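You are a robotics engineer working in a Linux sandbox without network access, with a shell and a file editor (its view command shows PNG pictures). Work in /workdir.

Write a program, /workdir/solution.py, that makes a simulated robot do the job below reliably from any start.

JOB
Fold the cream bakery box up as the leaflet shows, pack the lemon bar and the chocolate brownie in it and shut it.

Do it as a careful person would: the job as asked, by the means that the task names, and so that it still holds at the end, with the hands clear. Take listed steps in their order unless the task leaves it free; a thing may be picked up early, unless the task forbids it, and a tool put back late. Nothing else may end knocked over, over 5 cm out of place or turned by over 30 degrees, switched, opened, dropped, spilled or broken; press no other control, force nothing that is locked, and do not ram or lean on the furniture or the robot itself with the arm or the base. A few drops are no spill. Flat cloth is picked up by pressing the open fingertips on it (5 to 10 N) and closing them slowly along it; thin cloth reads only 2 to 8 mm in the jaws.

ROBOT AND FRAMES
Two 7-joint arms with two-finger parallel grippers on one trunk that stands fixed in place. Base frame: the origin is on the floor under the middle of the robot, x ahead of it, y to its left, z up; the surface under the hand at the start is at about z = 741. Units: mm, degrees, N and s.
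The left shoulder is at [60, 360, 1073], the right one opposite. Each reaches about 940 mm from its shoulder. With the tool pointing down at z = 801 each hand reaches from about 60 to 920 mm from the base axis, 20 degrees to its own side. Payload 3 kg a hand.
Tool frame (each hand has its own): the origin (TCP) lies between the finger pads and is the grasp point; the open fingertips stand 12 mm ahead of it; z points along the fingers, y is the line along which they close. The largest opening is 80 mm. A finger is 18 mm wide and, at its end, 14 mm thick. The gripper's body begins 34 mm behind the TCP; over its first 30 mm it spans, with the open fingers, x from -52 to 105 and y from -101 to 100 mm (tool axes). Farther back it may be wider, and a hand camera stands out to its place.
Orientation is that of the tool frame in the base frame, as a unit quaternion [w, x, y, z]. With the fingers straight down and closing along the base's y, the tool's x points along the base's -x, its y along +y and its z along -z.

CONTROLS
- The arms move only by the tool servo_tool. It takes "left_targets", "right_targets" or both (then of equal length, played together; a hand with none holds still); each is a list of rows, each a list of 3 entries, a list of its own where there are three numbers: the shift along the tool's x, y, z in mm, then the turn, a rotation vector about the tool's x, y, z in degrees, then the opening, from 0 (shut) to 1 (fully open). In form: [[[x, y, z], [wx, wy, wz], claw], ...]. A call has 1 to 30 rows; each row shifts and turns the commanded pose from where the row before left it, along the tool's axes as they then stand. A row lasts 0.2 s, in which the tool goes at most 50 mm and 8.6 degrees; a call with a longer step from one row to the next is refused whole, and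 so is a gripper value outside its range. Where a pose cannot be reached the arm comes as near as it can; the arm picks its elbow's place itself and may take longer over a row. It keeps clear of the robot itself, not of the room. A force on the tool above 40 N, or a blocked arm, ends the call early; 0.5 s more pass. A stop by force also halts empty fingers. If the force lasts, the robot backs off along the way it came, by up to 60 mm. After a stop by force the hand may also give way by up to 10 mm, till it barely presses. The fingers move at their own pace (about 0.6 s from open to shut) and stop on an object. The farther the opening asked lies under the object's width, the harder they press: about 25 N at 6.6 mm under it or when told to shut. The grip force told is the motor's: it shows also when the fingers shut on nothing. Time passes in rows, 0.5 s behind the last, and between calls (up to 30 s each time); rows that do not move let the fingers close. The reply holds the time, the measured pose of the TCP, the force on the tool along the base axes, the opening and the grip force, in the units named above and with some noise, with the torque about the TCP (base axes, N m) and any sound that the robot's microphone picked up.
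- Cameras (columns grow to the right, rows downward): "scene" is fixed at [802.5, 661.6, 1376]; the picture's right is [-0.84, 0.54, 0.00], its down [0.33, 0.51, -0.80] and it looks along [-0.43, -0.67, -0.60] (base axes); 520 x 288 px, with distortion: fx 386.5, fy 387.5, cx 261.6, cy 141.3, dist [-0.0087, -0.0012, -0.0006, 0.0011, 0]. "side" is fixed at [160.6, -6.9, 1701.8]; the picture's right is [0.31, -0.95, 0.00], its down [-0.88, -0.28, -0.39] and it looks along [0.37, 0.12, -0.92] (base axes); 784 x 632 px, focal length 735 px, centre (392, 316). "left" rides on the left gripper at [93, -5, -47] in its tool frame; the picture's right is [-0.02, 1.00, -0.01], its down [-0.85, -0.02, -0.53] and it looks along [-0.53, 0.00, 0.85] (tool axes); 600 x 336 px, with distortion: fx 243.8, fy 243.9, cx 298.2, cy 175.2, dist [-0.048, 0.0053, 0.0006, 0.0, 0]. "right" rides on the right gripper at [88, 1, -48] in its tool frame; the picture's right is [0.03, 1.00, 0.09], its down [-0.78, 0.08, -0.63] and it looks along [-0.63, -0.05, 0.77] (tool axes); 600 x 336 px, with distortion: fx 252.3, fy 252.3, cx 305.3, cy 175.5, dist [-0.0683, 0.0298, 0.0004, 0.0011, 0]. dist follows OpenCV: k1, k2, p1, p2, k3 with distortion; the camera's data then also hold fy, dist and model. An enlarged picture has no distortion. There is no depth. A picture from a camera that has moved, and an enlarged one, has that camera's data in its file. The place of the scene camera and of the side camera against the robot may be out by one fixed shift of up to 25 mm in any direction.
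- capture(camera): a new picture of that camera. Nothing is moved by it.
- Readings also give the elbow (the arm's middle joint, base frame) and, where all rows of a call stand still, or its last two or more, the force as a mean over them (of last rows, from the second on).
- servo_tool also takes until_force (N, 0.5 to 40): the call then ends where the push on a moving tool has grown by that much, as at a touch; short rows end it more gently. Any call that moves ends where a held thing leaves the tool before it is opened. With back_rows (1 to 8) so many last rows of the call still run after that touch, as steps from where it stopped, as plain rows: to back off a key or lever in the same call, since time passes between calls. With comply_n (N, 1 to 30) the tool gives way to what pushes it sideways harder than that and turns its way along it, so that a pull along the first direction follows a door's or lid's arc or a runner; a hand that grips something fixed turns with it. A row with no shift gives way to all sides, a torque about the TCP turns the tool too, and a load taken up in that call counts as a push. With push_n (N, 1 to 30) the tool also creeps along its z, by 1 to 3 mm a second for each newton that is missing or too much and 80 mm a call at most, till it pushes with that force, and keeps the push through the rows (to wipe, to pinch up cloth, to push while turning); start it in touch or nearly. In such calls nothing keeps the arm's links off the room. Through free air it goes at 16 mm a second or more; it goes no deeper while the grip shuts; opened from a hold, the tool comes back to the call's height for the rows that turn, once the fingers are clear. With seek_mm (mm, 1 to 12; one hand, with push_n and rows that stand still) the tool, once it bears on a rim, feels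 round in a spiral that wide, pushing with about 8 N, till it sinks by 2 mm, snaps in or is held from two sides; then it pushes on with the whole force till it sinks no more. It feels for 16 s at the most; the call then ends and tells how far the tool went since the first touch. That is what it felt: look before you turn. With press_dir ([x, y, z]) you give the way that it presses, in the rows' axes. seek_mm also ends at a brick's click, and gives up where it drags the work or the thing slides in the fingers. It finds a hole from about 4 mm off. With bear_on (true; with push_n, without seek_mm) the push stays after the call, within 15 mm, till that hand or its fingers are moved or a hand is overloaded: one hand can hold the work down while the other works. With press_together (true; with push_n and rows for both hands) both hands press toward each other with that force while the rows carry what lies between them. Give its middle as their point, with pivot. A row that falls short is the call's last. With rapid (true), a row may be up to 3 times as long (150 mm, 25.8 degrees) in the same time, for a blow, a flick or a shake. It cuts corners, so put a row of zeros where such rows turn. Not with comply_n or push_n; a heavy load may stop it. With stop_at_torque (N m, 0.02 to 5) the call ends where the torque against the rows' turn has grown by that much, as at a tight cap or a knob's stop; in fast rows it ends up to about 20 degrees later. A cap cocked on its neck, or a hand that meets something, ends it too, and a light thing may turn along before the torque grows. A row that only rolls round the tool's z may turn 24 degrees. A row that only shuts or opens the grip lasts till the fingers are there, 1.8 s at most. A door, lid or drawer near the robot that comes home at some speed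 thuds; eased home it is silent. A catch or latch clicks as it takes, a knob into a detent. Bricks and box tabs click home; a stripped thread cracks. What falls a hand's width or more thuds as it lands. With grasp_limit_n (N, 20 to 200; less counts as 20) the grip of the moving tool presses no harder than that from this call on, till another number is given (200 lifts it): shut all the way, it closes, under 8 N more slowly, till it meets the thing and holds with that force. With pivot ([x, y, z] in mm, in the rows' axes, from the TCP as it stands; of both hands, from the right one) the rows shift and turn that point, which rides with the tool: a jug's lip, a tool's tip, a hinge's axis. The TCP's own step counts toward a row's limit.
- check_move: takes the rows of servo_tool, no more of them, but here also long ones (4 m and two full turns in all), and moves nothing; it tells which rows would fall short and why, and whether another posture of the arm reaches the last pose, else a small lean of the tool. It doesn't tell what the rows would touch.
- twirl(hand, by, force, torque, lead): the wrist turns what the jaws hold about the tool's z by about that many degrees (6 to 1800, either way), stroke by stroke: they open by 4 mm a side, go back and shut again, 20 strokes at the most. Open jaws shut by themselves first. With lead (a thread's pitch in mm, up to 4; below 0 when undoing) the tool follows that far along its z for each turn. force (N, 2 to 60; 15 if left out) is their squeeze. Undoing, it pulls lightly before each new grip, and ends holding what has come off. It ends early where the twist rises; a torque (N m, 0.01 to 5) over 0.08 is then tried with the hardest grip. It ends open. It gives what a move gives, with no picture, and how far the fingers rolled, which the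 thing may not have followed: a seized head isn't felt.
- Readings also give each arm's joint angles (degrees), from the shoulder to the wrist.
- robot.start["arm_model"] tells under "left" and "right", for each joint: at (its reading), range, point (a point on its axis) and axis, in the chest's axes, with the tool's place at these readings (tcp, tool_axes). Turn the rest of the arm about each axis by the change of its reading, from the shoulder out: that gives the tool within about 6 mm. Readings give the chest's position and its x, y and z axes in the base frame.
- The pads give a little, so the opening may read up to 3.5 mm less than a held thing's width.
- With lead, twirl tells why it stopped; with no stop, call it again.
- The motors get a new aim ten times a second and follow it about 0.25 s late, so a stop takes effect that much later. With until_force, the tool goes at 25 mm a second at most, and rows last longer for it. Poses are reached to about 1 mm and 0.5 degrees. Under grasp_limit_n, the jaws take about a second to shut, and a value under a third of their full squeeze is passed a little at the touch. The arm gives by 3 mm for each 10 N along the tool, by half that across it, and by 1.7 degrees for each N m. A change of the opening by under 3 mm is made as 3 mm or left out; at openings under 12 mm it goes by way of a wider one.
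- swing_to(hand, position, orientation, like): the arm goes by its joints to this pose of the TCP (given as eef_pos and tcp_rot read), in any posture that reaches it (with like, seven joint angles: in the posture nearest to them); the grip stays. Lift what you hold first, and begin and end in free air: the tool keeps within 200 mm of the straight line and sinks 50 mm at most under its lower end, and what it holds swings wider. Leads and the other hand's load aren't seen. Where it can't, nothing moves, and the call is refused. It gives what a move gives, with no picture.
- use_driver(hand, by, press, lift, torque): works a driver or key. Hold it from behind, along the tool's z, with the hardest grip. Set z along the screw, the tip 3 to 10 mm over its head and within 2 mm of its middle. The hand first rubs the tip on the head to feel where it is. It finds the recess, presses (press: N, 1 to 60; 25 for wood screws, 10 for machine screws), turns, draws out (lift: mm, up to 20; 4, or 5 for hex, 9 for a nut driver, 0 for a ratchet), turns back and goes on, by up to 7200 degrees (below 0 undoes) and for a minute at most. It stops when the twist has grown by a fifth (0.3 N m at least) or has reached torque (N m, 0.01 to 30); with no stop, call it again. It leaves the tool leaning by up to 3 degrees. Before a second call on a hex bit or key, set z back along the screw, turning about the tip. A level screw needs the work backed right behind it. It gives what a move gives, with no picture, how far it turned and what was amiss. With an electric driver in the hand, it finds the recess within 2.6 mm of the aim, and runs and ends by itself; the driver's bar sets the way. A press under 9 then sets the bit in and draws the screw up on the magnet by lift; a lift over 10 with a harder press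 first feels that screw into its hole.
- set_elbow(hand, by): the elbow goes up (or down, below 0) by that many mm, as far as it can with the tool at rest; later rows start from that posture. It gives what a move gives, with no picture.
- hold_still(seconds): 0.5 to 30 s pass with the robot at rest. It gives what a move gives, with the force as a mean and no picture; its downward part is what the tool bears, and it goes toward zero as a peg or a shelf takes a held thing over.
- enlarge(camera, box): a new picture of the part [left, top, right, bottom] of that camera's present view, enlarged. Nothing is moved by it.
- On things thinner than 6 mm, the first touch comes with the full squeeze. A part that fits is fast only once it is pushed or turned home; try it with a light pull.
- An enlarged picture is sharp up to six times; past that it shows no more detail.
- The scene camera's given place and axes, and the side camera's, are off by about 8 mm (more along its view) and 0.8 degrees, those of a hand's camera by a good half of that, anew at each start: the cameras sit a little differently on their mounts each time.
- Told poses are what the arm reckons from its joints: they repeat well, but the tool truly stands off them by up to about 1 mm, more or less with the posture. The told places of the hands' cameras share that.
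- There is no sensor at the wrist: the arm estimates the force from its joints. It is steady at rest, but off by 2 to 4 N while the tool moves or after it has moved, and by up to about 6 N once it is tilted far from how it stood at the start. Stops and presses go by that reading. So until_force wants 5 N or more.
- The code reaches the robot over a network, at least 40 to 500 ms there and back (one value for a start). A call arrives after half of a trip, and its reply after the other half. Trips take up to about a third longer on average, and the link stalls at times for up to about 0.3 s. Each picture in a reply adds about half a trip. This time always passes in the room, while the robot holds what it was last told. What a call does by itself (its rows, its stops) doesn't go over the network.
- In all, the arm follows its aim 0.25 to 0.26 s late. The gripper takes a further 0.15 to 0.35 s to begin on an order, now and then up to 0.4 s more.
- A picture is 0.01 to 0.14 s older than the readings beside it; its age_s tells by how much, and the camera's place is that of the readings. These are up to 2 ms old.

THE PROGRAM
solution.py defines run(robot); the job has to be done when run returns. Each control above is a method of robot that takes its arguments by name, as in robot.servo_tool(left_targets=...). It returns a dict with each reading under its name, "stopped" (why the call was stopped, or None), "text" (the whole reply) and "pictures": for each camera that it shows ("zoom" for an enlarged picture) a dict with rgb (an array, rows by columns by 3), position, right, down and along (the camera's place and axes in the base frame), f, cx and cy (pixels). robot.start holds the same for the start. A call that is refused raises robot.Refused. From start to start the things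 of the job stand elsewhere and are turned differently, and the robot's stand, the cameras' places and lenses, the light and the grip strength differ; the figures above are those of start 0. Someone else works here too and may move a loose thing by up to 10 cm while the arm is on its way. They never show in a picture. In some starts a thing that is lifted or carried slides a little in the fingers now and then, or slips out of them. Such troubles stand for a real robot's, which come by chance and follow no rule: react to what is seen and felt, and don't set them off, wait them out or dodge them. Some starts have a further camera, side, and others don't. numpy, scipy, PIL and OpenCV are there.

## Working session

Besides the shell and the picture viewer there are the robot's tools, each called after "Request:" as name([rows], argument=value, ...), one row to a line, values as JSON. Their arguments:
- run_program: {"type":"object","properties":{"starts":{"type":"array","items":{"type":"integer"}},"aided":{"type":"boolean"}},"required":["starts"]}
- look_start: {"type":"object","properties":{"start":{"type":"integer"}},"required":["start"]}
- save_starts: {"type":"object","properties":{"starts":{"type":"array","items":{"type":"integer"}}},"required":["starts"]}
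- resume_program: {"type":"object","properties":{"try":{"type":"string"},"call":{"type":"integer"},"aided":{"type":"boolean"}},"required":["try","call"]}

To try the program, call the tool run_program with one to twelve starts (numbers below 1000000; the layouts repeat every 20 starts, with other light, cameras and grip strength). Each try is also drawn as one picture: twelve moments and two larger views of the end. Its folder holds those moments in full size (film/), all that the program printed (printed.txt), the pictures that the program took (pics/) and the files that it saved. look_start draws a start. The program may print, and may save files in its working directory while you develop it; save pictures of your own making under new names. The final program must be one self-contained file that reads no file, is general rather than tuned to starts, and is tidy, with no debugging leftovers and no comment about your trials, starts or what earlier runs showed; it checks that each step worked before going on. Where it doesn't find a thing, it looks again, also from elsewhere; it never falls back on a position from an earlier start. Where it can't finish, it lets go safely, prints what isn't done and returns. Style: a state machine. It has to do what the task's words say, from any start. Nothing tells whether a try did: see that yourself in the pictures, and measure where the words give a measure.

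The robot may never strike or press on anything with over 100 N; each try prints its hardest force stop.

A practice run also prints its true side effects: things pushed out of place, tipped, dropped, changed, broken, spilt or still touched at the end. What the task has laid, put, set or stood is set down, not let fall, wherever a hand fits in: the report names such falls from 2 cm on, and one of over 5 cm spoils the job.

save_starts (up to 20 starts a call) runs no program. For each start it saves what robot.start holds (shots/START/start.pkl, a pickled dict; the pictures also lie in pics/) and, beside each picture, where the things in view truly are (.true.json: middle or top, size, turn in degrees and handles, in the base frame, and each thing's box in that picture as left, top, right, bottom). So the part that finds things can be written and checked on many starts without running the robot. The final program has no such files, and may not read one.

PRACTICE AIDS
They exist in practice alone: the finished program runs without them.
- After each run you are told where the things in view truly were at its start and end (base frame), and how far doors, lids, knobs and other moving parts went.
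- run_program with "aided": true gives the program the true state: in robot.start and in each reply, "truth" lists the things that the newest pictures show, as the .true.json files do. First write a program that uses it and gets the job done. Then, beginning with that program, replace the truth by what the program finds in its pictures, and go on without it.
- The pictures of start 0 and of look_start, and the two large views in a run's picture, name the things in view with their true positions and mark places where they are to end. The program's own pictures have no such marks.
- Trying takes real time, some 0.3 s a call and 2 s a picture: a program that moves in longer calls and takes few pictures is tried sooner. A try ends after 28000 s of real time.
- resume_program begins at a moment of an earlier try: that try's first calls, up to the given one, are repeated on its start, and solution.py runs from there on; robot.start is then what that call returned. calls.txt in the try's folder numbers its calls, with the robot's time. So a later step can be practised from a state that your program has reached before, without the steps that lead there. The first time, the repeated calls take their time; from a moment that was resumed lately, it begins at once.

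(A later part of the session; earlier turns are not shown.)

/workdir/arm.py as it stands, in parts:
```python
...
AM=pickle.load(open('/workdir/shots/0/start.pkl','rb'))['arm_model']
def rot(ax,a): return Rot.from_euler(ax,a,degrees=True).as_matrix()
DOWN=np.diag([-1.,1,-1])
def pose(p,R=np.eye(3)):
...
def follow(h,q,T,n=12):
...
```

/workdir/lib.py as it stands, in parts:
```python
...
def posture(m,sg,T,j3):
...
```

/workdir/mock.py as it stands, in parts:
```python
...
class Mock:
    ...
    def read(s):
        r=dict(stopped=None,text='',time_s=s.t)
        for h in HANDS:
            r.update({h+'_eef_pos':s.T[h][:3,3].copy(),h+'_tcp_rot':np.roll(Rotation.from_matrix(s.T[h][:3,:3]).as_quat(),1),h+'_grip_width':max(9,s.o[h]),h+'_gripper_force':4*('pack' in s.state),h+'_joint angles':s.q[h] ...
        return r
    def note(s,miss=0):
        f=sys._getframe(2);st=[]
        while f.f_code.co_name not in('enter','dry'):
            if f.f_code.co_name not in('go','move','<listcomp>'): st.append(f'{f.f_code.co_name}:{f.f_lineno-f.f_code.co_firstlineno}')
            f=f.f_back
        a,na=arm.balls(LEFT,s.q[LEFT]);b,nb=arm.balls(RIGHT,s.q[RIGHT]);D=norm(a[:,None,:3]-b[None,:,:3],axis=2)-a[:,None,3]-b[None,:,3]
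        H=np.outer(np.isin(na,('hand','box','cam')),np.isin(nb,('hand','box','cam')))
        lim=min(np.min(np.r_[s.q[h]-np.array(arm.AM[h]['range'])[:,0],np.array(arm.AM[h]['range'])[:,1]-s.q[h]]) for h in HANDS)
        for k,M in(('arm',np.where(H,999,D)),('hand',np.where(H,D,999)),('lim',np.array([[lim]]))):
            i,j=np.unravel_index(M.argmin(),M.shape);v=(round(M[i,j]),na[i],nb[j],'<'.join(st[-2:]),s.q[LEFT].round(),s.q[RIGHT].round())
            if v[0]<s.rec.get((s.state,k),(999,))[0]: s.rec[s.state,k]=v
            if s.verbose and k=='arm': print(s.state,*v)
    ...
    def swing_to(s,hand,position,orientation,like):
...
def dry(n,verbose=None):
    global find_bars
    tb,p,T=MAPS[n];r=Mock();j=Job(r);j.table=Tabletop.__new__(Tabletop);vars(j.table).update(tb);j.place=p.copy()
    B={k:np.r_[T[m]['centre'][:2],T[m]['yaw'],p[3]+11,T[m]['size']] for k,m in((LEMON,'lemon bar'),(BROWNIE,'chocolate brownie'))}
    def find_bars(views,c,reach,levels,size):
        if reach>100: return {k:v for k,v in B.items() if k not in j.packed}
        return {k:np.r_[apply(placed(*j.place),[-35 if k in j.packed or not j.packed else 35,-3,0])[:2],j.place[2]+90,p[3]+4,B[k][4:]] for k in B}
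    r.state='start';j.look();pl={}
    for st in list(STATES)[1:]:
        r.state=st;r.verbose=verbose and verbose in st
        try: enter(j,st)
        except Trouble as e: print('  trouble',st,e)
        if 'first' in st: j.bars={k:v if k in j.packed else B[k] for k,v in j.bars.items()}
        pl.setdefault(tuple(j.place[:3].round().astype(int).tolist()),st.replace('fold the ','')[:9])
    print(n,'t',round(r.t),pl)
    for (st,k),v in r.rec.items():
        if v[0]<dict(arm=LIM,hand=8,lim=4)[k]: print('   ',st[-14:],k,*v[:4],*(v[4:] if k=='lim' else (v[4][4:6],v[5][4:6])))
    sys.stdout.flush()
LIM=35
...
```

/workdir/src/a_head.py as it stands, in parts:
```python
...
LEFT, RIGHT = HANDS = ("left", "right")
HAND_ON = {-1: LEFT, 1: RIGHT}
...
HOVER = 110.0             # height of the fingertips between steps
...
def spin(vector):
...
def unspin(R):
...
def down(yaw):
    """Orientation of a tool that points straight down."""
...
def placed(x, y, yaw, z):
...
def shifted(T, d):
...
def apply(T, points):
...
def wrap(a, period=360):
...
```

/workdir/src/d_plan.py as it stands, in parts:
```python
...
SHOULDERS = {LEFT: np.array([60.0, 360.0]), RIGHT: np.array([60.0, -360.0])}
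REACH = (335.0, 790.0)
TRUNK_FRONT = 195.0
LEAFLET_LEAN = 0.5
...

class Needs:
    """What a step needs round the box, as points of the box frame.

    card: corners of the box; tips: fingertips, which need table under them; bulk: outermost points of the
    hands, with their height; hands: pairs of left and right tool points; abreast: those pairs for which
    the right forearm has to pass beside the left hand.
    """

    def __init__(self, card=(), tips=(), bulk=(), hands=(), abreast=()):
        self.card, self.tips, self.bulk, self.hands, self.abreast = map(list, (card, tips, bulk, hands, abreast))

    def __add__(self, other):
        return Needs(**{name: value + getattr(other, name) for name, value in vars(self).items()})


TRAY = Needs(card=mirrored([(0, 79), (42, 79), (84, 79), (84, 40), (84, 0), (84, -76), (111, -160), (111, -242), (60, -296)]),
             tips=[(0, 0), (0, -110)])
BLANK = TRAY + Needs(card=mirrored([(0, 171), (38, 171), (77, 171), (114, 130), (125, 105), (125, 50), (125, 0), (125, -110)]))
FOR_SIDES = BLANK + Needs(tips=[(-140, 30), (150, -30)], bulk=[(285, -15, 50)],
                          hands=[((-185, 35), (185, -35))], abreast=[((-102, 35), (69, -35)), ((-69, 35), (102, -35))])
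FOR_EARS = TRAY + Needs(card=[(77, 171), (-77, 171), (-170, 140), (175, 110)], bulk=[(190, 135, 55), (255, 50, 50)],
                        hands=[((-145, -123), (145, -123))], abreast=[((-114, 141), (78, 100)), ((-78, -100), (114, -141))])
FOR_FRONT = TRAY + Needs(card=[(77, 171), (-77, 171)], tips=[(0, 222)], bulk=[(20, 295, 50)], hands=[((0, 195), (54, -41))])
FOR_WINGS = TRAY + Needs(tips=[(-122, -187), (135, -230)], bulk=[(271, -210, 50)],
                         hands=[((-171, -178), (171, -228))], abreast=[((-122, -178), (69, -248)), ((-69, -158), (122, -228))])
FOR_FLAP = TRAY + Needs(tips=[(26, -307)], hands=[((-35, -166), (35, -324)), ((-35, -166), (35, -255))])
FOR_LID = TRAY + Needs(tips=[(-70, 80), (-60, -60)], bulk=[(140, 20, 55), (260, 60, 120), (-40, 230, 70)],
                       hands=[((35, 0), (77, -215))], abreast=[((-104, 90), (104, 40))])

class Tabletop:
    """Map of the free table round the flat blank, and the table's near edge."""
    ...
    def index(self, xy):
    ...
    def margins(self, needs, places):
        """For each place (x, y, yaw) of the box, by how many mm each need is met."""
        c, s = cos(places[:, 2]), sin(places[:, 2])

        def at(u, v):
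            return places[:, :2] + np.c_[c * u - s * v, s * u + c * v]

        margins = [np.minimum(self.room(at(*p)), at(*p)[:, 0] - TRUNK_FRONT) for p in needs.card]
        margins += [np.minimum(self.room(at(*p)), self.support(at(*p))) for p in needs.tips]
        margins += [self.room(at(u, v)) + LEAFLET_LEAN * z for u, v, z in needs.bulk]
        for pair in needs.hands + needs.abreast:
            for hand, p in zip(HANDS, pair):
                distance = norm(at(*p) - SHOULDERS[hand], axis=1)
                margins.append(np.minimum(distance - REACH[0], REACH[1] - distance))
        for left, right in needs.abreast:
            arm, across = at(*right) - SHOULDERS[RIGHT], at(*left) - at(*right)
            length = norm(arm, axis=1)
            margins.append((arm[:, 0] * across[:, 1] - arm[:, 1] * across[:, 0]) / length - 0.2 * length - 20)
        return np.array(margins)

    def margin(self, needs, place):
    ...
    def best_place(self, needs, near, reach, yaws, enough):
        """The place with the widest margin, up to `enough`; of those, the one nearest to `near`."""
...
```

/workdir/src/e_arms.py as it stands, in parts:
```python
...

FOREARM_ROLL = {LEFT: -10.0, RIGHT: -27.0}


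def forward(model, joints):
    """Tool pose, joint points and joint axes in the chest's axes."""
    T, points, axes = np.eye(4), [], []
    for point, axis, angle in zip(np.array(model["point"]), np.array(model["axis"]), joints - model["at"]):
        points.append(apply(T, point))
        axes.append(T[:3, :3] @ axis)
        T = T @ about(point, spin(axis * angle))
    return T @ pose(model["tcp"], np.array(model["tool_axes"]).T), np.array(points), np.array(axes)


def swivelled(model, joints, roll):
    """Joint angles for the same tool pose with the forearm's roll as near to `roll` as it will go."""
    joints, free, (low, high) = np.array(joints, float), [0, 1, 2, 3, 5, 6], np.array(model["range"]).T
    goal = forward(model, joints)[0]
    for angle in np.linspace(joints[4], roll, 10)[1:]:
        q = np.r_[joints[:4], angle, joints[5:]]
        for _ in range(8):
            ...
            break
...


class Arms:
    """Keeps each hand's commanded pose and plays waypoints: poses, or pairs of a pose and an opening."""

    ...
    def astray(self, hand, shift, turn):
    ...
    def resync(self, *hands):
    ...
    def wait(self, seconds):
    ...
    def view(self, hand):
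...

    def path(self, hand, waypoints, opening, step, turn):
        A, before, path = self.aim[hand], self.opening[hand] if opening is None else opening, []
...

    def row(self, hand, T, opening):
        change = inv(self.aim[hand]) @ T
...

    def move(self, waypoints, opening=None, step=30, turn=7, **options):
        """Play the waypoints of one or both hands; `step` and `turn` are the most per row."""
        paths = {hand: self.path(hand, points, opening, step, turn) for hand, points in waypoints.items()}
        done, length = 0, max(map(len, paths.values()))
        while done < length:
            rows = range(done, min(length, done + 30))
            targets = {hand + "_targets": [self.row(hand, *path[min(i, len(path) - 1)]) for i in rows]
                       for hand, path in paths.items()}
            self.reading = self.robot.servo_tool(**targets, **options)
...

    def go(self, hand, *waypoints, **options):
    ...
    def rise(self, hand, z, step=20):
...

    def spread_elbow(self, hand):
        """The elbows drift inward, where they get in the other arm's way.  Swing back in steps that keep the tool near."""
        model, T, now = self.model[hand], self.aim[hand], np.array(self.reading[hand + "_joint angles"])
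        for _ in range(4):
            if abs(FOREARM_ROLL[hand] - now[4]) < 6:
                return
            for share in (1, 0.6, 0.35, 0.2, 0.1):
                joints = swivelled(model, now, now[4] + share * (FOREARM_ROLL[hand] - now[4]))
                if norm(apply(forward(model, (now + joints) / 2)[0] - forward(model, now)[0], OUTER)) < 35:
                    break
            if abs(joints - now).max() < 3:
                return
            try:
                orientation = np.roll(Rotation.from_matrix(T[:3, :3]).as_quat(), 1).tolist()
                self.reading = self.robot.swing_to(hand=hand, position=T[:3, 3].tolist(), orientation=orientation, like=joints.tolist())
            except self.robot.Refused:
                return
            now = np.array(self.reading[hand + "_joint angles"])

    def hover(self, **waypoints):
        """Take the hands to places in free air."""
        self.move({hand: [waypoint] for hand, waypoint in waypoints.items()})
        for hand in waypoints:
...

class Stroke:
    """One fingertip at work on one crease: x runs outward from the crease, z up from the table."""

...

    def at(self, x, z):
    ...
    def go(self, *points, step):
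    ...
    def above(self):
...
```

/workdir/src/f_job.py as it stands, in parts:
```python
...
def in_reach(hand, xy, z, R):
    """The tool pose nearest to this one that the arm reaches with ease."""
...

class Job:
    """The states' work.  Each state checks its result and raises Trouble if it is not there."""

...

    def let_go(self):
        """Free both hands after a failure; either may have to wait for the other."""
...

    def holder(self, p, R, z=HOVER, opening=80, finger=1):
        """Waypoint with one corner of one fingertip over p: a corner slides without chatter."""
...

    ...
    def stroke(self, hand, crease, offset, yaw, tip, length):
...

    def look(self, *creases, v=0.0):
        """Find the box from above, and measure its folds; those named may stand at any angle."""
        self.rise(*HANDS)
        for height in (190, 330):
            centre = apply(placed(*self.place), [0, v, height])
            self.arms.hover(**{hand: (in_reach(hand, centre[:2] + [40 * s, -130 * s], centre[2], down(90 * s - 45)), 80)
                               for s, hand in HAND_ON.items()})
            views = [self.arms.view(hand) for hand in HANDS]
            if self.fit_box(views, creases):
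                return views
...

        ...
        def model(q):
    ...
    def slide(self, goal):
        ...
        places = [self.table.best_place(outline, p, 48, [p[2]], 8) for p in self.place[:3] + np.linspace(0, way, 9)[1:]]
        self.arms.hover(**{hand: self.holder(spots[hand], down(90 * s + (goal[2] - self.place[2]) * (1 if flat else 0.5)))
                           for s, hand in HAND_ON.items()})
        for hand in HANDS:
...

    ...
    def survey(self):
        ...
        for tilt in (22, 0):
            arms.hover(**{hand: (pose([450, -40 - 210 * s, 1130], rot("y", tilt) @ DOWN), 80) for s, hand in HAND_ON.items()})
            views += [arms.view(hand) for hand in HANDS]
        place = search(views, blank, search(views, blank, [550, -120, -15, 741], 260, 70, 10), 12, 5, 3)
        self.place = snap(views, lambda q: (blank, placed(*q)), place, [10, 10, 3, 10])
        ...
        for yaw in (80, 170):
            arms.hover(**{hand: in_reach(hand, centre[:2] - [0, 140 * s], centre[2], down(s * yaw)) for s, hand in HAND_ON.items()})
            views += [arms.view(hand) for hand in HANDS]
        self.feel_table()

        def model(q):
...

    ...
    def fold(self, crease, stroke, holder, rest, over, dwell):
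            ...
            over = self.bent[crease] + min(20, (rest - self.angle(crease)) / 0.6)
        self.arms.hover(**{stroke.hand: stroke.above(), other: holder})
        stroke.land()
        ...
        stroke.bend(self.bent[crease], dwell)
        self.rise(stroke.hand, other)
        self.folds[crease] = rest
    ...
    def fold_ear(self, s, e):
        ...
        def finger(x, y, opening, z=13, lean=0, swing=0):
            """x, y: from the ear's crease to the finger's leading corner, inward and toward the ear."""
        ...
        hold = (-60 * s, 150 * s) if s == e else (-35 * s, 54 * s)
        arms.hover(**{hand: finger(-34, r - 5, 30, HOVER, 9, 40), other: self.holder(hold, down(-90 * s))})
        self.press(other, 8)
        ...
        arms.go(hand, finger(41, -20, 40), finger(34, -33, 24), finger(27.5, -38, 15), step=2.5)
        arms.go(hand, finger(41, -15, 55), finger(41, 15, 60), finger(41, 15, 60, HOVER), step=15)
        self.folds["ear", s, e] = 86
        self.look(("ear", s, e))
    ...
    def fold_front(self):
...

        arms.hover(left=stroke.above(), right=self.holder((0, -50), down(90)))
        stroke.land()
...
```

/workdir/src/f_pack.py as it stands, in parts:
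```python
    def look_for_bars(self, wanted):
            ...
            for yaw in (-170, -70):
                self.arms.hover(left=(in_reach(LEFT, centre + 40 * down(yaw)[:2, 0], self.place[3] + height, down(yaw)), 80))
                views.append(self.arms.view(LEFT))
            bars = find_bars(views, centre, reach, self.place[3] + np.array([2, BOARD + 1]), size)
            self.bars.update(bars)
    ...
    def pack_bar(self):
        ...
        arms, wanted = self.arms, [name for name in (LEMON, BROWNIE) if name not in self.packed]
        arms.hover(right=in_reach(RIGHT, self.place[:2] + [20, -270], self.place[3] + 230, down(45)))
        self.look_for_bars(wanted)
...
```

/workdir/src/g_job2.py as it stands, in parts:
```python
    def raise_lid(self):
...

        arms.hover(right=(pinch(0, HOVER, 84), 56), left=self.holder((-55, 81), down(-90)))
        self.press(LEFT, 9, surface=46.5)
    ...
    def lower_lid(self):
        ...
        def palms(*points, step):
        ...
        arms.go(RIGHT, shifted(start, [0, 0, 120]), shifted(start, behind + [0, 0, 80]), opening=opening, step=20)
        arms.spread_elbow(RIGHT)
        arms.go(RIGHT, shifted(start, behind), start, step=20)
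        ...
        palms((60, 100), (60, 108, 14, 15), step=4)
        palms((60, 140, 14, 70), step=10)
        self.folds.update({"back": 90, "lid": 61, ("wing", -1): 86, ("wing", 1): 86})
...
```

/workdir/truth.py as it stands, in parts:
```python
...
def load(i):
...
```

```bash
cd /workdir && python3 - <<'E'
p='/workdir/src/e_arms.py';s=open(p).read()
s=s.replace('FOREARM_ROLL = {LEFT: -10.0, RIGHT: -27.0}','SPREAD = {LEFT: 10.0, RIGHT: 60.0}    # upper arm\'s roll less forearm\'s roll: how far the elbow stands out')
a=s.index('def swivelled');b=s.index('class Arms')
s=s[:a]+'''def posture(model, hand, goal):
    """Joint angles that reach a tool pose (in the chest's axes) with the elbow spread, or None."""
    s, spread, (low, high) = -1 if hand == LEFT else 1, SPREAD[hand], np.array(model["range"]).T
    bearing, yaw = (s * np.degrees(np.arctan2(y, x)) for x, y in (goal[:2, 3] - SHOULDERS[hand], -goal[:2, 0]))
    q = np.array([bearing - 0.5 * spread, 25, 0.6 * spread, 125, -0.4 * spread, 30, wrap(bearing - yaw + 45) - 45])
    for _ in range(60):
        T, points, axes = forward(model, q)
        miss = np.r_[(goal - T)[:3, 3] / 300, np.radians([*unspin(goal[:3, :3] @ T[:3, :3].T), spread - q[2] + q[4]])]
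        if abs(miss).max() < 2e-3:
            return q
        J = np.r_[np.cross(axes, T[:3, 3] - points).T / 300, axes.T, [[0, 0, 1, 0, -1, 0, 0]]]
        step = np.degrees(np.linalg.solve(J.T @ J + 1e-4 * np.eye(7), J.T @ miss))
        q = np.clip(q + step / max(1, abs(step).max() / 20), low + 1, high - 1)
    return None


'''+s[b:]
a=s.index('    def spread_elbow');b=s.index('class Stroke')
s=s[:a]+'''    def spread_elbow(self, hand):
        """The elbows drift inward, where they get in the other arm's way.  Small swings keep the tool near its place."""
        T, now = self.aim[hand], np.array(self.reading[hand + "_joint angles"])
        joints = posture(self.model[hand], hand, shifted(T, np.negative(self.reading["chest position"])))
        if joints is None or abs(joints - now).max() < 8:
            return
        orientation = np.roll(Rotation.from_matrix(T[:3, :3]).as_quat(), 1).tolist()
        with suppress(self.robot.Refused):
            for like in np.linspace(now, joints, 2 + int(abs(joints - now).max() / 40))[1:]:
                self.reading = self.robot.swing_to(hand=hand, position=T[:3, 3].tolist(), orientation=orientation, like=like.tolist())

    def hover(self, spread=True, **waypoints):
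        """Take the hands, one after the other, to places in free air."""
        for hand, waypoint in waypoints.items():
            self.go(hand, waypoint)
            if spread:
                self.spread_elbow(hand)
        self.wait(0.5)
        self.resync(*[hand for hand in waypoints if self.astray(hand, 2, 1)])


'''+s[b:]
open(p,'w').write(s)
p='/workdir/src/f_job.py';s=open(p).read()
s=s.replace('''            self.arms.hover(**{hand: (in_reach(hand, centre[:2] + [40 * s, -130 * s], centre[2], down(90 * s - 45)), 80)
                               for s, hand in HAND_ON.items()})
            views = [self.arms.view(hand) for hand in HANDS]
''','''            views = self.views_from(**{hand: in_reach(hand, centre[:2] + [40 * s, -130 * s], centre[2], down(90 * s - 45))
                                       for s, hand in HAND_ON.items()})
''')
s=s.replace('''    def look(self, *creases''','''    def views_from(self, **poses):
        self.arms.hover(spread=False, **{hand: (T, 80) for hand, T in poses.items()})
        return [self.arms.view(hand) for hand in poses]

    def look(self, *creases''')
s=s.replace('''            arms.hover(**{hand: (pose([450, -40 - 210 * s, 1130], rot("y", tilt) @ DOWN), 80) for s, hand in HAND_ON.items()})
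            views += [arms.view(hand) for hand in HANDS]
''','''            views += self.views_from(**{hand: pose([450, -40 - 210 * s, 1130], rot("y", tilt) @ DOWN) for s, hand in HAND_ON.items()})
''')
s=s.replace('''            arms.hover(**{hand: in_reach(hand, centre[:2] - [0, 140 * s], centre[2], down(s * yaw)) for s, hand in HAND_ON.items()})
            views += [arms.view(hand) for hand in HANDS]
''','''            views += self.views_from(**{hand: in_reach(hand, centre[:2] - [0, 140 * s], centre[2], down(s * yaw))
                                        for s, hand in HAND_ON.items()})
''')
s=s.replace('''        self.arms.hover(**{hand: self.holder(spots[hand], down(90 * s + (goal[2] - self.place[2]) * (1 if flat else 0.5)))
                           for s, hand in HAND_ON.items()})''','''        turn = (goal[2] - self.place[2]) * (1 if flat else 0.5)
        self.approach(**{hand: self.holder(spots[hand], down(90 * s + turn)) for s, hand in HAND_ON.items()})''')
s=s.replace('self.arms.hover(**{stroke.hand','self.approach(**{stroke.hand').replace('arms.hover(**{hand: finger','self.approach(**{hand: finger').replace('arms.hover(left=stroke.above(), right=self.holder((0, -50)','self.approach(left=stroke.above(), right=self.holder((10, -50)')
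s=s.replace('''    def holder(self''','''    def approach(self, left, right):
        """The right elbow has to be spread before the left hand comes near."""
        self.arms.hover(right=right, left=left)

    def holder(self''')
s=s.replace('''        self.rise(*HANDS)
        for height in (190, 330):''','''        self.withdraw(*HANDS)
        for height in (190, 330):''')
s=s.replace('''    def let_go(self):''','''    def withdraw(self, *hands):
        """Raise each hand and take it a little to its own side, clear of the other."""
        for hand in hands:
            if self.arms.aim[hand][2, 3] < self.place[3] + HOVER:
                self.rise(hand)
                out = apply(placed(*self.place), [0, 0, 0])
                T = self.arms.aim[hand]
                self.arms.go(hand, in_reach(hand, T[:2, 3] + [0, 70 if hand == LEFT else -40], T[2, 3], T[:3, :3]))

    def let_go(self):''').replace("                out = apply(placed(*self.place), [0, 0, 0])\n","")
s=s.replace('self.rise(stroke.hand, other)','self.withdraw(stroke.hand, other)')
s=s.replace('''finger(41, 15, 60), finger(41, 15, 60, HOVER), step=15)
''','''finger(41, 15, 60), step=15)
        self.withdraw(hand, other)
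''')
open(p,'w').write(s)
p='/workdir/src/f_pack.py';s=open(p).read()
s=s.replace('''                self.arms.hover(left=(in_reach(LEFT, centre + 40 * down(yaw)[:2, 0], self.place[3] + height, down(yaw)), 80))
                views.append(self.arms.view(LEFT))
''','''                views += self.views_from(left=in_reach(LEFT, centre + 40 * down(yaw)[:2, 0], self.place[3] + height, down(yaw)))
''').replace('arms.hover(right=in_reach(RIGHT, self.place[:2] + [20, -270], self.place[3] + 230, down(45)))','arms.go(RIGHT, in_reach(RIGHT, self.place[:2] + [20, -270], self.place[3] + 230, down(45)))')
open(p,'w').write(s)
p='/workdir/src/g_job2.py';s=open(p).read()
s=s.replace('arms.hover(right=(pinch','self.approach(right=(pinch')
open(p,'w').write(s)
p='/workdir/src/d_plan.py';s=open(p).read()
s=s.replace('tips=[(0, 0), (0, -110)])','tips=[(0, 0), (0, -110)], hands=[((-54, 45), (54, -112))])').replace('(125, 0), (125, -110)]))','(125, 0), (125, -110)]),\n                     hands=[((-54, 100), (54, -112))])')
open(p,'w').write(s)
E
sed -i "s/if v\[0\]<dict(arm=LIM,hand=8,lim=4)\[k\]:/if v[0]<dict(arm=LIM,hand=8,lim=4)[k] and (k!='hand' or n==15 or 'look' in v[3] or 'room' in v[3]):/; s/H=np.outer(np.isin(na,('hand','box','cam')),np.isin(nb,('hand','box','cam')))/H=np.outer(np.isin(na,('hand','box','cam','m7')),np.isin(nb,('hand','box','cam','m7')))/" mock.py
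export OMP_NUM_THREADS=1 OPENBLAS_NUM_THREADS=1; time python3 mock.py
```

```text
multiprocessing.pool.RemoteTraceback: 
"""
Traceback (most recent call last):
  File "/workdir/mock.py", line 54, in dry
    try: enter(j,st)
         ~~~~~^^^^^^
  File "<string>", line 1213, in enter
  File "<string>", line 945, in fold_side
  File "<string>", line 870, in make_room
  File "<string>", line 882, in slide
  File "<string>", line 795, in approach
  File "<string>", line 668, in hover
  File "<string>", line 655, in spread_elbow
KeyError: 'chest position'
"""

The above exception was the direct cause of the following exception:

Traceback (most recent call last):
  File "/workdir/mock.py", line 65, in <module>
    Pool(2).map(dry,[int(a) for a in sys.argv[1:]] or sorted(MAPS),1)
    ~~~~~~~~~~~^^^^^^^^^^^^^^^^^^^^^^^^^^^^^^^^^^^^^^^^^^^^^^^^^^^^^^
KeyError: 'chest position'

real	0m5.416s
user	0m7.391s
sys	0m2.443s
```

```bash
cd /workdir && sed -i "s/r=dict(stopped=None,text='',time_s=s.t)/r=dict(stopped=None,text='',time_s=s.t);r['chest position']=CH/" mock.py && sed -i '1i import os;os.environ["OMP_NUM_THREADS"]=os.environ["OPENBLAS_NUM_THREADS"]="1"' mock.py && time python3 mock.py 2>&1 | tail -90
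```

```text
    fold the flap arm -11 m7 fb fold:12<fold_flap:3 [-3. 44.] [-0. 25.]
     the first bar arm 24 m7 fb make_room:11<pack_bar:2 [-7. 45.] [-23.  23.]
    raise the lid arm -6 m7 fb raise_lid:13 [ 0. 26.] [-23.  74.]
4 t 851 {(591, -198, -39): 'near side', (723, -18, -66): 'near wing', (651, -54, -30): 'flap'}
    start arm 27 w hand views_from:1<look:5 [-15.  56.] [-1. 51.]
    start hand -38 m7 hand views_from:1<look:5 [-15.  56.] [-1. 51.]
     far front ear arm 22 hand fb look:5<fold_ear:24 [-6. 50.] [-32.  50.]
     near back ear arm 27 box fb withdraw:4<fold_ear:22 [-10.  50.] [-45.  15.]
    fold the flap arm 6 m7 fb fold:11<fold_flap:3 [-9. 39.] [-39.  26.]
    raise the lid arm -3 m7 fb raise_lid:13 [-2. 38.] [-36. 106.]
    lower the lid lim -2767 up up look:5<lower_lid:30 [  16.   23.   12.  111.   -6.   47. -104.] [-1856.  -904. -2079. -2761.   121.   909.   869.]
    shut the lid lim -4238 up up look:2<shut_lid:20 [ 17.  17.   7. 133.  -4.  30. -93.] [-2198. -2080.   808. -3476. -4402.  2226.  1451.]
7 t 790 {(419, -73, -13): 'near side', (461, -85, -15): 'near wing'}
     far front ear arm 22 hand fb approach:2<fold_ear:15 [ 3. 37.] [-21.  44.]
     near back ear arm 15 box fb withdraw:4<fold_ear:22 [-5. 35.] [-46.   6.]
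     the near wing arm 14 m7 fb fold:5<fold_wing:4 [-6. 38.] [16. 18.]
    d the far wing arm 9 m7 fb fold:11<fold_wing:4 [-5. 33.] [-39.  14.]
    fold the flap arm -37 m7 fb fold:12<fold_flap:3 [-6. 43.] [ 6. 24.]
    raise the lid arm 2 m7 fb raise_lid:13 [ 2. 20.] [-36.  82.]
5 t 812 {(441, -196, -34): 'near side', (513, -196, -36): 'near wing', (441, -208, -18): 'flap'}
    start arm -7 m7 fb views_from:1<look:5 [-6. 42.] [-1. 51.]
     far front ear arm 28 hand fb look:5<fold_ear:24 [-3. 42.] [-33.  38.]
     near back ear arm 31 m7 fb withdraw:4<fold_ear:22 [-4. 36.] [25. 18.]
    the front wall arm 10 m7 fb approach:2<fold_front:14 [-1. 42.] [36. 22.]
     the near wing arm 14 m7 fb fold:5<fold_wing:4 [-7. 43.] [26. 18.]
     the near wing lim -2 up up fold:12<fold_wing:4 [ 53.  27.  14. 115.  -6.  40. -56.] [-85. -12.  72. 176.  10.  13. -79.]
    d the far wing arm 20 m7 fb fold:12<fold_wing:4 [-6. 45.] [-22.  22.]
    fold the flap arm -58 m7 fb fold:5<fold_flap:3 [-0. 63.] [ 7. 24.]
     the first bar arm 27 m7 fb look:5<pack_bar:34 [-7. 44.] [48. 51.]
    the second bar arm 27 m7 fb look:5<pack_bar:34 [-12.  44.] [48. 51.]
    raise the lid arm 0 m7 fb raise_lid:13 [ 1. 27.] [-44.  75.]
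8 t 812 {(557, -173, -42): 'near side', (623, -83, -33): 'near wing'}
     far front ear arm 32 hand fb look:5<fold_ear:24 [-5. 47.] [-32.  48.]
    fold the flap arm 15 m7 fb fold:11<fold_flap:3 [-9. 39.] [-45.  25.]
    raise the lid arm 5 m7 fb raise_lid:13 [-2. 38.] [-36. 102.]
11 t 890 {(449, -275, -39): 'near side', (521, -215, -39): 'near wing', (473, -173, -18): 'flap', (431, -263, -21): 'pack the '}
    start arm -30 m7 fb views_from:1<look:5 [-11.  45.] [-0. 47.]
    start hand -2 hand cam views_from:1<look:5 [-11.  45.] [-0. 47.]
     the near side arm -6 m7 fb fold:5<fold_side:3 [-6. 48.] [ 3. 17.]
     far front ear arm 21 hand fb look:5<fold_ear:24 [-6. 47.] [-32.  36.]
     near back ear arm 31 hand fb press:3<fold_ear:16 [-10.  33.] [-43.   7.]
    the front wall arm 0 m7 fb approach:2<fold_front:14 [-3. 47.] [33. 20.]
     the near wing arm 6 m7 fb make_room:11<fold_wing:2 [-12.  52.] [37. 18.]
    d the far wing arm 20 m7 fb fold:12<fold_wing:4 [-5. 47.] [-21.  20.]
    fold the flap arm -46 m7 fb fold:5<fold_flap:3 [ 1. 58.] [ 1. 24.]
     the first bar arm -54 m7 fb make_room:11<pack_bar:2 [-14.  49.] [19. 19.]
     the first bar hand 5 hand m7 make_room:11<pack_bar:2 [-14.  49.] [19. 19.]
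     the first bar lim -188 up up make_room:11<pack_bar:2 [ 33.  25.  26. 110. -14.  49. -68.] [-352.  -53.  263.  176. -246.   39.  255.]
    the second bar lim 0 up up pack_bar:4 [ 32.  22.  27. 114. -13.  47. -69.] [-164.   15.  139.  148.  -14.   44.  -58.]
    raise the lid arm -1 m7 fb raise_lid:13 [-0. 31.] [-47.  71.]
    shut the lid arm 30 m7 fb look:5<shut_lid:20 [-2. 45.] [15. 31.]
12 t 804 {(541, -128, -21): 'near side', (517, -152, -36): 'far front', (607, -122, -39): 'near wing'}
    start arm 31 m7 fb views_from:1<look:5 [-6. 44.] [-1. 51.]
     far front ear arm 31 hand fb look:5<fold_ear:24 [-4. 44.] [-32.  45.]
    fold the flap arm 7 m7 fb fold:5<fold_flap:3 [-1. 48.] [11. 27.]
    raise the lid arm 10 m7 fb raise_lid:13 [-2. 40.] [-31.  97.]
13 t 821 {(444, -132, -27): 'near side', (546, -186, -33): 'near wing'}
     far front ear arm 29 hand fb look:5<fold_ear:24 [-3. 40.] [-32.  39.]
     the near wing arm 14 m7 fb fold:5<fold_wing:4 [-11.  45.] [ 9. 18.]
    d the far wing arm 18 m7 fb fold:11<fold_wing:4 [-0. 48.] [-38.  16.]
    fold the flap arm -30 m7 fb fold:12<fold_flap:3 [-8. 53.] [ 5. 26.]
    raise the lid arm 4 m7 fb raise_lid:13 [-1. 37.] [-35.  86.]
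14 t 852 {(502, -225, -54): 'near side', (640, -189, -51): 'near wing', (526, -189, -45): 'pack the '}
    start arm 25 m7 fb views_from:1<look:5 [-13.  52.] [-1. 50.]
    start hand -47 m7 hand views_from:1<look:5 [-13.  52.] [-1. 51.]
    fold the flap arm 15 m7 fb fold:12<fold_flap:3 [-8. 49.] [ 2. 26.]
     the first bar arm 28 m7 fb make_room:11<pack_bar:2 [-13.  53.] [-26.  27.]
    raise the lid arm -9 m7 fb raise_lid:13 [-2. 38.] [-9. 80.]
15 t 816 {(444, -116, -27): 'near side', (540, -104, -27): 'near wing'}
     far front ear hand 1 hand hand fold_ear:19 [-4. 15.] [-46.  39.]
     near back ear hand 6 hand hand fold_ear:21 [-8. 26.] [-57.   2.]
    the front wall hand -26 hand hand rise:2<fold_front:21 [ 6. 23.] [-46.  11.]
     the near wing arm 28 m7 fb fold:5<fold_wing:4 [-12.  38.] [-13.  16.]
    d the far wing arm 28 m7 fb fold:12<fold_wing:4 [ 0. 37.] [-33.  21.]
    fold the flap arm -17 m7 fb fold:5<fold_flap:3 [ 3. 47.] [ 8. 23.]
    fold the flap hand -22 box box fold:11<fold_flap:3 [-10.  38.] [-57.  20.]
    raise the lid arm 4 m7 fb raise_lid:13 [-1. 29.] [-33.  88.]
18 t 811 {(557, -201, -42): 'near side', (629, -99, -30): 'near wing'}
    start arm 21 w hand views_from:1<look:5 [-17.  64.] [-1. 51.]
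    start hand -9 m7 hand views_from:1<look:5 [-17.  64.] [-1. 51.]
     far front ear arm 29 hand fb look:5<fold_ear:24 [-5. 49.] [-33.  48.]
    d the far wing arm 30 hand fb fold:6<fold_wing:4 [-3. 55.] [-37.  30.]
    fold the flap arm 1 m7 fb fold:11<fold_flap:3 [-9. 44.] [-41.  26.]
    raise the lid arm -1 m7 fb raise_lid:13 [-2. 39.] [-37. 100.]
19 t 816 {(470, -143, -30): 'near side', (578, -143, -33): 'near wing'}
     far front ear arm 33 hand fb look:5<fold_ear:24 [-5. 41.] [-36.  43.]
     the near wing arm 28 m7 fb fold:6<fold_wing:4 [-8. 38.] [-10.  19.]
    d the far wing arm 29 m7 fb fold:11<fold_wing:4 [-6. 45.] [-37.  18.]
    fold the flap arm -18 m7 fb fold:5<fold_flap:3 [-1. 52.] [12. 26.]
    raise the lid arm 5 m7 fb raise_lid:13 [-1. 37.] [-34.  92.]
real	0m51.303s
user	1m30.530s
sys	0m8.157s
```

```bash
cd /workdir && python3 - <<'E'
p='/workdir/src/e_arms.py';s=open(p).read()
a=s.index('SPREAD = ');b=s.index('def forward')
s=s[:a]+'''UPRIGHT, SPREAD = (2, 0.0), (4, -30.0)    # elbow postures, each fixed by the angle of one joint


'''+s[b:]
a=s.index('def posture');b=s.index('class Arms')
s=s[:a]+'''def inverse(model, hand, goal, posture):
    """Joint angles that reach a tool pose (in the chest's axes) in the given posture, or None."""
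    s, (low, high) = -1 if hand == LEFT else 1, np.array(model["range"]).T
    bearing, yaw = (s * np.degrees(np.arctan2(y, x)) for x, y in (goal[:2, 3] - SHOULDERS[hand], -goal[:2, 0]))
    swivel, free = 50 * (posture == SPREAD), np.arange(7) != posture[0]
    q = np.array([bearing - 0.9 * swivel, 30, swivel, 125, 0, 30, wrap(bearing - yaw + 45) - 45])
    q[posture[0]] = posture[1]
    for _ in range(60):
        T, points, axes = forward(model, q)
        miss = np.r_[(goal - T)[:3, 3] / 300, np.radians(unspin(goal[:3, :3] @ T[:3, :3].T))]
        if abs(miss).max() < 2e-3:
            return q
        J = np.r_[np.cross(axes, T[:3, 3] - points).T / 300, axes.T] * free
        step = np.degrees(np.linalg.solve(J.T @ J + 1e-4 * np.eye(7), J.T @ miss))
        q = np.clip(q + step / max(1, abs(step).max() / 20), low + 1, high - 1)
    return None


'''+s[b:]
a=s.index('    def path(');b=s.index('    def row(')
s=s[:a]+'''    def paths(self, waypoints, opening, step, turn):
        """Each hand's pose and opening for every row; the hands pass their waypoints together."""
        paths = {hand: [(self.aim[hand], self.opening[hand] if opening is None else opening)] for hand in waypoints}
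        for goals in zip(*waypoints.values()):
            legs = []
            for path, goal in zip(paths.values(), goals):
                (A, before), (B, after) = path[-1], goal if isinstance(goal, tuple) else (goal, path[-1][1])
                legs.append(((B - A)[:3, 3], unspin(A[:3, :3].T @ B[:3, :3]), after - before))
            rows = int(np.ceil(max(max(1, norm(shift) / step, norm(twist) / turn) for shift, twist, _ in legs)))
            for path, (shift, twist, widening) in zip(paths.values(), legs):
                A, before = path[-1]
                path += [(pose(A[:3, 3] + s * shift, A[:3, :3] @ spin(s * twist)), before + s * widening)
                         for s in np.linspace(0, 1, rows + 1)[1:]]
        return {hand: path[1:] for hand, path in paths.items()}

'''+s[b:]
s=s.replace('''        paths = {hand: self.path(hand, points, opening, step, turn) for hand, points in waypoints.items()}
''','''        paths = self.paths(waypoints, opening, step, turn)
''').replace('''            targets = {hand + "_targets": [self.row(hand, *path[min(i, len(path) - 1)]) for i in rows]
                       for hand, path in paths.items()}''','''            targets = {hand + "_targets": [self.row(hand, *path[i]) for i in rows] for hand, path in paths.items()}''')
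a=s.index('    def spread_elbow');b=s.index('class Stroke')
s=s[:a]+'''    def set_posture(self, hand, posture):
        """Swing the elbow with the tool in free air.  Small swings keep the tool near its place."""
        T, now = self.aim[hand], np.array(self.reading[hand + "_joint angles"])
        joints = inverse(self.model[hand], hand, shifted(T, np.negative(self.reading["chest position"])), posture)
        if joints is None or abs(joints - now).max() < 10:
            return
        orientation = np.roll(Rotation.from_matrix(T[:3, :3]).as_quat(), 1).tolist()
        with suppress(self.robot.Refused):
            for like in np.linspace(now, joints, 2 + int(abs(joints - now).max() / 40))[1:]:
                self.reading = self.robot.swing_to(hand=hand, position=T[:3, 3].tolist(), orientation=orientation, like=like.tolist())

    def hover(self, **waypoints):
        """Take the hands to places in free air."""
        self.move({hand: [waypoint] for hand, waypoint in waypoints.items()})
        self.wait(0.5)
        self.resync(*[hand for hand in waypoints if self.astray(hand, 2, 1)])


'''+s[b:]
open(p,'w').write(s)
p='/workdir/src/f_job.py';s=open(p).read()
s=s.replace('''        self.arms.hover(spread=False, **{hand: (T, 80)''','''        for hand in poses:
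            self.arms.set_posture(hand, UPRIGHT)
        self.arms.hover(**{hand: (T, 80)''')
s=s.replace('''        """The right elbow has to be spread before the left hand comes near."""
        self.arms.hover(right=right, left=left)
''','''        """The right elbow has to be spread before the left hand comes near."""
        self.arms.move({LEFT: [(aside(left[0]), left[1])], RIGHT: [right]})
        self.arms.set_posture(RIGHT, SPREAD)
        self.arms.set_posture(LEFT, UPRIGHT)
        self.arms.hover(left=left, right=right)
''')
a=s.index('    def withdraw');b=s.index('    def let_go')
s=s[:a]+'''    def withdraw(self, *hands):
        """Raise the hands in this order, and take the left one clear of the right arm."""
        for hand in hands:
            if self.arms.aim[hand][2, 3] < self.place[3] + HOVER:
                self.rise(hand)
                if hand == LEFT:
                    self.arms.go(hand, aside(self.arms.aim[hand]))

'''+s[b:]
s=s.replace('''class Job:''','''def aside(T):
    """A pose of the left hand, moved out of the right arm's way."""
    return in_reach(LEFT, T[:2, 3] + [0, 120], T[2, 3], T[:3, :3])


class Job:''')
open(p,'w').write(s)
p='/workdir/src/d_plan.py';s=open(p).read()
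s=s.replace('hands=[((35, 0), (77, -215))]','hands=[((35, 0), (77, -215)), ((-190, 60), (205, 40))]')
open(p,'w').write(s)
p='/workdir/src/g_job2.py';s=open(p).read()
s=s.replace('palms((60, 140, 14, 70), step=10)','palms((60, 120, 14, 70), step=10)')
open(p,'w').write(s)
p='/workdir/mock.py';s=open(p).read()
s=s.replace("    r.state='start';j.look();pl={}","    r.state='start';j.look();pl={};r.rec={}")
a=s.index("    print(n,'t'");b=s.index('LIM=35')
s=s[:a]+'''    o=[f"{st.replace('fold the ','')}:{k[0]}{v[0]}"+(f"[{v[1]},{v[2]}]" if k!='lim' and v[1:3]!=('m7','fb') else '')+'@'+v[3].split('<')[0] for (st,k),v in r.rec.items() if v[0]<dict(arm=LIM,hand=8,lim=2)[k] and (k!='hand' or 'look' in v[3] or 'room' in v[3] or 'withd' in v[3] or 'appr' in v[3])]
    print(n,' '.join(f'{v}{k}' for k,v in pl.items()).replace(', ',','),'\\n    ','; '.join(o),flush=True)
'''+s[b:].replace('LIM=35','LIM=25')
open(p,'w').write(s)
E
time python3 mock.py 2>&1 | tail -90
```

```text
multiprocessing.pool.RemoteTraceback: 
"""
Traceback (most recent call last):
  File "/workdir/mock.py", line 55, in dry
    try: enter(j,st)
         ~~~~~^^^^^^
  File "<string>", line 1225, in enter
  File "<string>", line 1162, in lower_lid
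AttributeError: 'Arms' object has no attribute 'spread_elbow'
"""

The above exception was the direct cause of the following exception:

Traceback (most recent call last):
  File "/workdir/mock.py", line 64, in <module>
    Pool(2).map(dry,[int(a) for a in sys.argv[1:]] or sorted(MAPS),1)
    ~~~~~~~~~~~^^^^^^^^^^^^^^^^^^^^^^^^^^^^^^^^^^^^^^^^^^^^^^^^^^^^^^
AttributeError: 'Arms' object has no attribute 'spread_elbow'
real	0m50.299s
user	1m30.057s
sys	0m7.529s
```

```bash
cd /workdir && sed -i 's/arms.spread_elbow(RIGHT)/arms.set_posture(RIGHT, SPREAD)/' src/g_job2.py && python3 mock.py 2>&1 | tail -40
```

```text
2 near side(479,-54,-30) near wing(581,-162,-39) 
     flap:a-88[m7,w]@fold:11; raise the lid:a20@raise_lid:13
1 near side(529,-76,-42) near wing(553,-76,-27) 
     flap:a19@fold:12; raise the lid:a16@raise_lid:13
3 near side(440,-160,-30) near wing(548,-118,-30) pack the (458,-154,-27) 
     near wing:l-3193@make_room:11; far wing:a21@fold:12; flap:a-86[m7,w]@fold:11; flap:l-3@fold:6; raise the lid:a17@raise_lid:13
4 near side(591,-198,-39) near wing(723,-18,-66) flap(591,-114,-18) 
     flap:a-16@fold:11; raise the lid:a-3@raise_lid:13
7 near side(419,-73,-13) near wing(461,-85,-15) 
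     far wing:a3@fold:12; flap:a-80[m7,w]@fold:11; flap:l1@fold:6; raise the lid:a14@raise_lid:13
5 near side(441,-196,-34) near wing(513,-196,-36) flap(441,-208,-18) 
     near wing:a-26@make_room:11; near wing:l-15@make_room:11; far wing:a7@fold:12; flap:a-77[m7,w]@fold:11; flap:l-14@fold:6; raise the lid:a10@raise_lid:13
8 near side(557,-173,-42) near wing(629,-95,-42) 
     raise the lid:a22@raise_lid:13
11 near side(449,-275,-39) near wing(521,-215,-39) flap(473,-173,-18) pack the (431,-263,-21) 
     near wing:a-28@make_room:11; near wing:l-191@look:5; far wing:a9@fold:12; flap:a-75[m7,w]@fold:11; flap:l-28@fold:6; raise the lid:a8@raise_lid:13
12 near side(541,-128,-21) far front(517,-152,-36) near wing(607,-122,-39) 
     raise the lid:a19@raise_lid:13
13 near side(444,-132,-27) near wing(546,-186,-33) 
     far wing:a11@fold:12; flap:a-82[m7,w]@fold:11; raise the lid:a15@raise_lid:13
14 near side(502,-225,-54) near wing(640,-189,-51) pack the (526,-189,-45) 
     near wing:l-16@make_room:11; flap:a-79[m7,w]@fold:11; flap:l-8818@look:5; raise the lid:a23@raise_lid:13
15 near side(444,-116,-27) near wing(540,-104,-27) 
     far wing:a19@fold:12; flap:a9@fold:12; raise the lid:a15@raise_lid:13
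18 near side(557,-201,-42) near wing(635,-105,-42) 
     raise the lid:a21@raise_lid:13
19 near side(470,-143,-30) near wing(578,-143,-33) 
     far wing:a22@fold:12; flap:a8@fold:12; raise the lid:a15@raise_lid:13
```

```bash
cd /workdir && cat > t6.py <<'E'
from dv import *
import arm
np.set_printoptions(precision=0)
for name,R in(('hold',down(60)@rot('x',4)@rot('y',-4)),('strk',down(60)@rot('x',2)@rot('y',-1.5)),('flap',down(150)@rot('x',-2)@rot('y',-1.5))):
  for d in (340,380,410,440,480,560):
    o=[]
    for P in((2,0),(4,-5),(4,-10),(4,-20),(4,-30)):
        import dv;dv.SPREAD=P if P[0]==4 else 0
        T=pose([60+d,-360,741+125-1073],R);q=inverse(arm.AM[RIGHT],RIGHT,T,P)
        if q is None: o.append('None');continue
        b=arm.follow(RIGHT,q,shifted(T,[0,0,-110]));o.append('%4d/%4d>%4d,%3d'%(q[2],q[4],b[4],b[5]))
    print(name,d,' | '.join(o))
E
python3 t6.py
```

```text
hold 340    0/   5>  32,-10 | None |  155/ -10>  92, -2 |  141/ -20>  94,  6 |  129/ -30>  97, 19
hold 380    0/   5>  14, -5 |  141/  -5>  69,  1 |  130/ -10>  77,  5 |  114/ -20>  86, 16 |  104/ -30> -67,  0
hold 410    0/   5>  10, -2 |   88/  -5> -54,  2 |   88/ -10> -61,  4 |   85/ -20> -65,  6 |   84/ -30> -70,  9
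hold 440    0/   4>   7,  1 |   39/  -5> -37,  3 |   50/ -10> -48,  5 |   62/ -20> -59,  9 |   69/ -30> -65, 12
hold 480    0/   4>   6,  5 |   20/  -5> -18,  6 |   30/ -10> -29,  7 |   45/ -20> -45, 10 |   55/ -30> -56, 14
hold 560    0/   3>   4, 14 |   11/  -5>  -9, 14 |   18/ -10> -17, 15 |   30/ -20> -31, 17 |   41/ -30> -43, 20
strk 340    0/   0>   3, -5 | None |  158/ -10>  37, -4 |  141/ -20>  66,  0 |  126/ -30>  77,  5
strk 380    0/   0>   2,  0 |  -28/  -5>  37,  1 |  133/ -10>  56,  5 |  113/ -20>  70, 11 |  102/ -30> -65,  8
strk 410    0/   0>   1,  2 |   78/  -5> -62, 13 |   82/ -10> -60, 11 |   83/ -20> -62, 13 |   83/ -30> -66, 15
strk 440    0/   0>   1,  5 |   27/  -5> -28,  7 |   44/ -10> -43, 10 |   61/ -20> -56, 14 |   68/ -30> -62, 18
strk 480    0/   0>   1, 10 |   14/  -5> -14, 10 |   26/ -10> -26, 12 |   43/ -20> -43, 15 |   55/ -30> -54, 20
strk 560    0/   0>   0, 18 |    8/  -5>  -8, 19 |   16/ -10> -16, 19 |   30/ -20> -30, 22 |   41/ -30> -43, 26
flap 340    0/  -2>  -6,  2 | None |  158/ -10>  18,  3 |  135/ -20>  44,  6 |  119/ -30>  57, 10
flap 380    0/  -2>  -4,  7 |  -25/  -5>  21,  8 |  126/ -10>  44, 12 |  105/ -20>  54, 15 |   97/ -30> -61, 19
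flap 410    0/  -2>  -3, 10 |   44/  -5> -42, 15 |   68/ -10> -54, 20 |   78/ -20> -57, 21 |   80/ -30> -60, 23
flap 440    0/  -1>  -3, 13 |   15/  -5> -17, 14 |   36/ -10> -35, 17 |   58/ -20> -50, 22 |   68/ -30> -57, 26
flap 480    0/  -1>  -2, 17 |    9/  -5> -11, 18 |   22/ -10> -23, 19 |   43/ -20> -40, 23 |   55/ -30> -50, 28
flap 560    0/  -1>  -1, 26 |    5/  -5>  -7, 26 |   14/ -10> -15, 27 |   29/ -20> -29, 29 |   42/ -30> -41, 34
```

```bash
cd /workdir && python3 - <<'E'
p='/workdir/src/d_plan.py';s=open(p).read()
a=s.index('        for left, right in needs.abreast:');b=s.index('        return np.array(margins)')
s=s[:a]+'''        margins += [wrist_gap(at(*left), at(*right)) for left, right in needs.abreast]
'''+s[b:]
s=s.replace('''class Needs:''','''def wrist_gap(left, right):
    """Room between the left wrist and the motor that stands out from the right one, for arrays of tool points."""
    left, right, *shoulders = (p @ [1, 1j] for p in (left, right, *SHOULDERS.values()))
    reach = abs(right - shoulders[1])
    roll = np.radians(np.interp(reach, [SPREAD_FROM, SPREAD_FROM + 15], [0, 30]))
    motor = right + (right - shoulders[1]) / reach * (-88 + 85j) * np.exp(1j * roll)
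    wrist = left - 88 * (left - shoulders[0]) / abs(left - shoulders[0])
    return np.minimum(abs(left - motor), abs(wrist - motor)) - 115


class Needs:''').replace('TRUNK_FRONT = 195.0','SPREAD_FROM = 410.0       # nearer to the shoulder than this, a spread elbow flips the wrist over\nTRUNK_FRONT = 195.0')
s=s.replace("hands=[((-35, -166), (35, -324)), ((-35, -166), (35, -255))])","abreast=[((-35, -166), (35, -324)), ((-35, -166), (35, -255))])")
s=s.replace("((-78, -100), (114, -141))]","((-83, -113), (114, -141)), ((-76, -45), (114, -141))]")
open(p,'w').write(s)
p='/workdir/src/f_job.py';s=open(p).read()
s=s.replace("self.arms.set_posture(RIGHT, SPREAD)","self.arms.set_posture(RIGHT, SPREAD if norm(right[0][:2, 3] - SHOULDERS[RIGHT]) > SPREAD_FROM else UPRIGHT)")
open(p,'w').write(s)
E
sed -i 's/(4, -30.0)/(4, -25.0)/' src/e_arms.py
cat > t7.py <<'E'
from dv import *
MAPS=pickle.load(open('maps.pkl','rb'))
SW=TRAY+Needs(tips=[(-44,-307)],abreast=[((35,-166),(-35,-324)),((35,-166),(-35,-255))])
for n in sorted(MAPS):
    tb=Tabletop.__new__(Tabletop);vars(tb).update(MAPS[n][0]);p=MAPS[n][1];o=[]
    for N in(FOR_SIDES,FOR_EARS,FOR_FRONT,FOR_WINGS,FOR_FLAP,SW,FOR_LID):
        q=tb.best_place(N,p,240,np.arange(-66,9,3),35);o.append('%3d(%d,%4d,%3d)'%(tb.margin(N,q),*q))
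    print('%2d'%n,*o)
E
python3 t7.py
```

```text
 1  37(553, -46,-27)  38(541, -82,-45)  35(607, -34,-18)  37(601, -16,-33)  38(601, -16,-30)  34(601, -16,-18)  36(571, -16,-33)
 2  37(491, -24,-24)  35(467,   0,-33)  35(491, -18,  6)  33(551,  84,-21)  35(533,  30,-24)  41(545,   0,  6)  35(467, -24, -9)
 3  37(464,-165,-36)  10(500,-141,-66)  37(518,-165,-15)  27(560, -63,-33)  19(572, -51,-24)  35(482, -63,  6)  35(452,-153,-24)
 4  35(651,-192,-39)  35(645,-174,-54)  37(645,-216,  6)  33(723, -18,-66)  35(693, -84,-36)  20(747,  41,-42)  37(633, -72,-57)
 5  28(476,-273,-45)  -6(488,-207,-66)  36(458,-219,-33)   6(560,-135,-33)   5(572,-117,-24)  18(464,-111, -3)  28(440,-225,-27)
 7  37(467,-151,-36)  20(437, -49,-30)  35(425, -85,-18)  35(533,  -1,-30)  40(545,  23,-27)  35(449, -25,  3)  37(419, -73,-12)
 8  35(629,-191,-39)  35(629,-191,-60)  36(605,-179,-21)  36(671,-113,-42)  35(665,-119,-39)  35(509, -53,  0)  35(605,-107,-36)
11  27(467,-262,-42)  -4(485,-196,-66)  37(437,-274,-21)  -3(539,-142,-27)  -5(551,-136,-21)  11(443,-130,  0)  29(449,-244,-30)
12  36(511,-152,-33)  37(541,-182,-57)  35(511,-152,-24)  35(625,-152,-48)  31(631,-146,-42)  35(553, -50,-15)  35(541,-134,-24)
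13  37(462,-114,-30)  14(468,-102,-36)  35(504,-114,-21)  24(528, -24,-27)  17(540, -12,-18)  35(516, -48, -9)  35(462,-126,-27)
14  35(550,-195,-66)  20(526,-201,-51)  37(532,-261,-36)  36(640,-189,-51)  37(640,-159,-45)  28(430, -51,  6)  35(526,-189,-45)
15  36(449,-110,-27)  27(551,-278,-63)  36(473,-110,-18)  24(527, -20,-27)  17(539,  -8,-18)  37(479, -56,  6)  35(455,-104,-24)
18  35(647,-189,-42)  35(593,-231,-60)  35(659,-207, -6)  35(665,-165,-48)  35(659,-159,-48)  26(719, -69,-60)  36(593,-123,-33)
19  35(470,-142,-30)  34(554,-256,-63)  35(470,-148,-12)  32(566,  -4,-60)  26(560, -22,-27)  35(482, -64,  6)  35(458,-124,-21)
```

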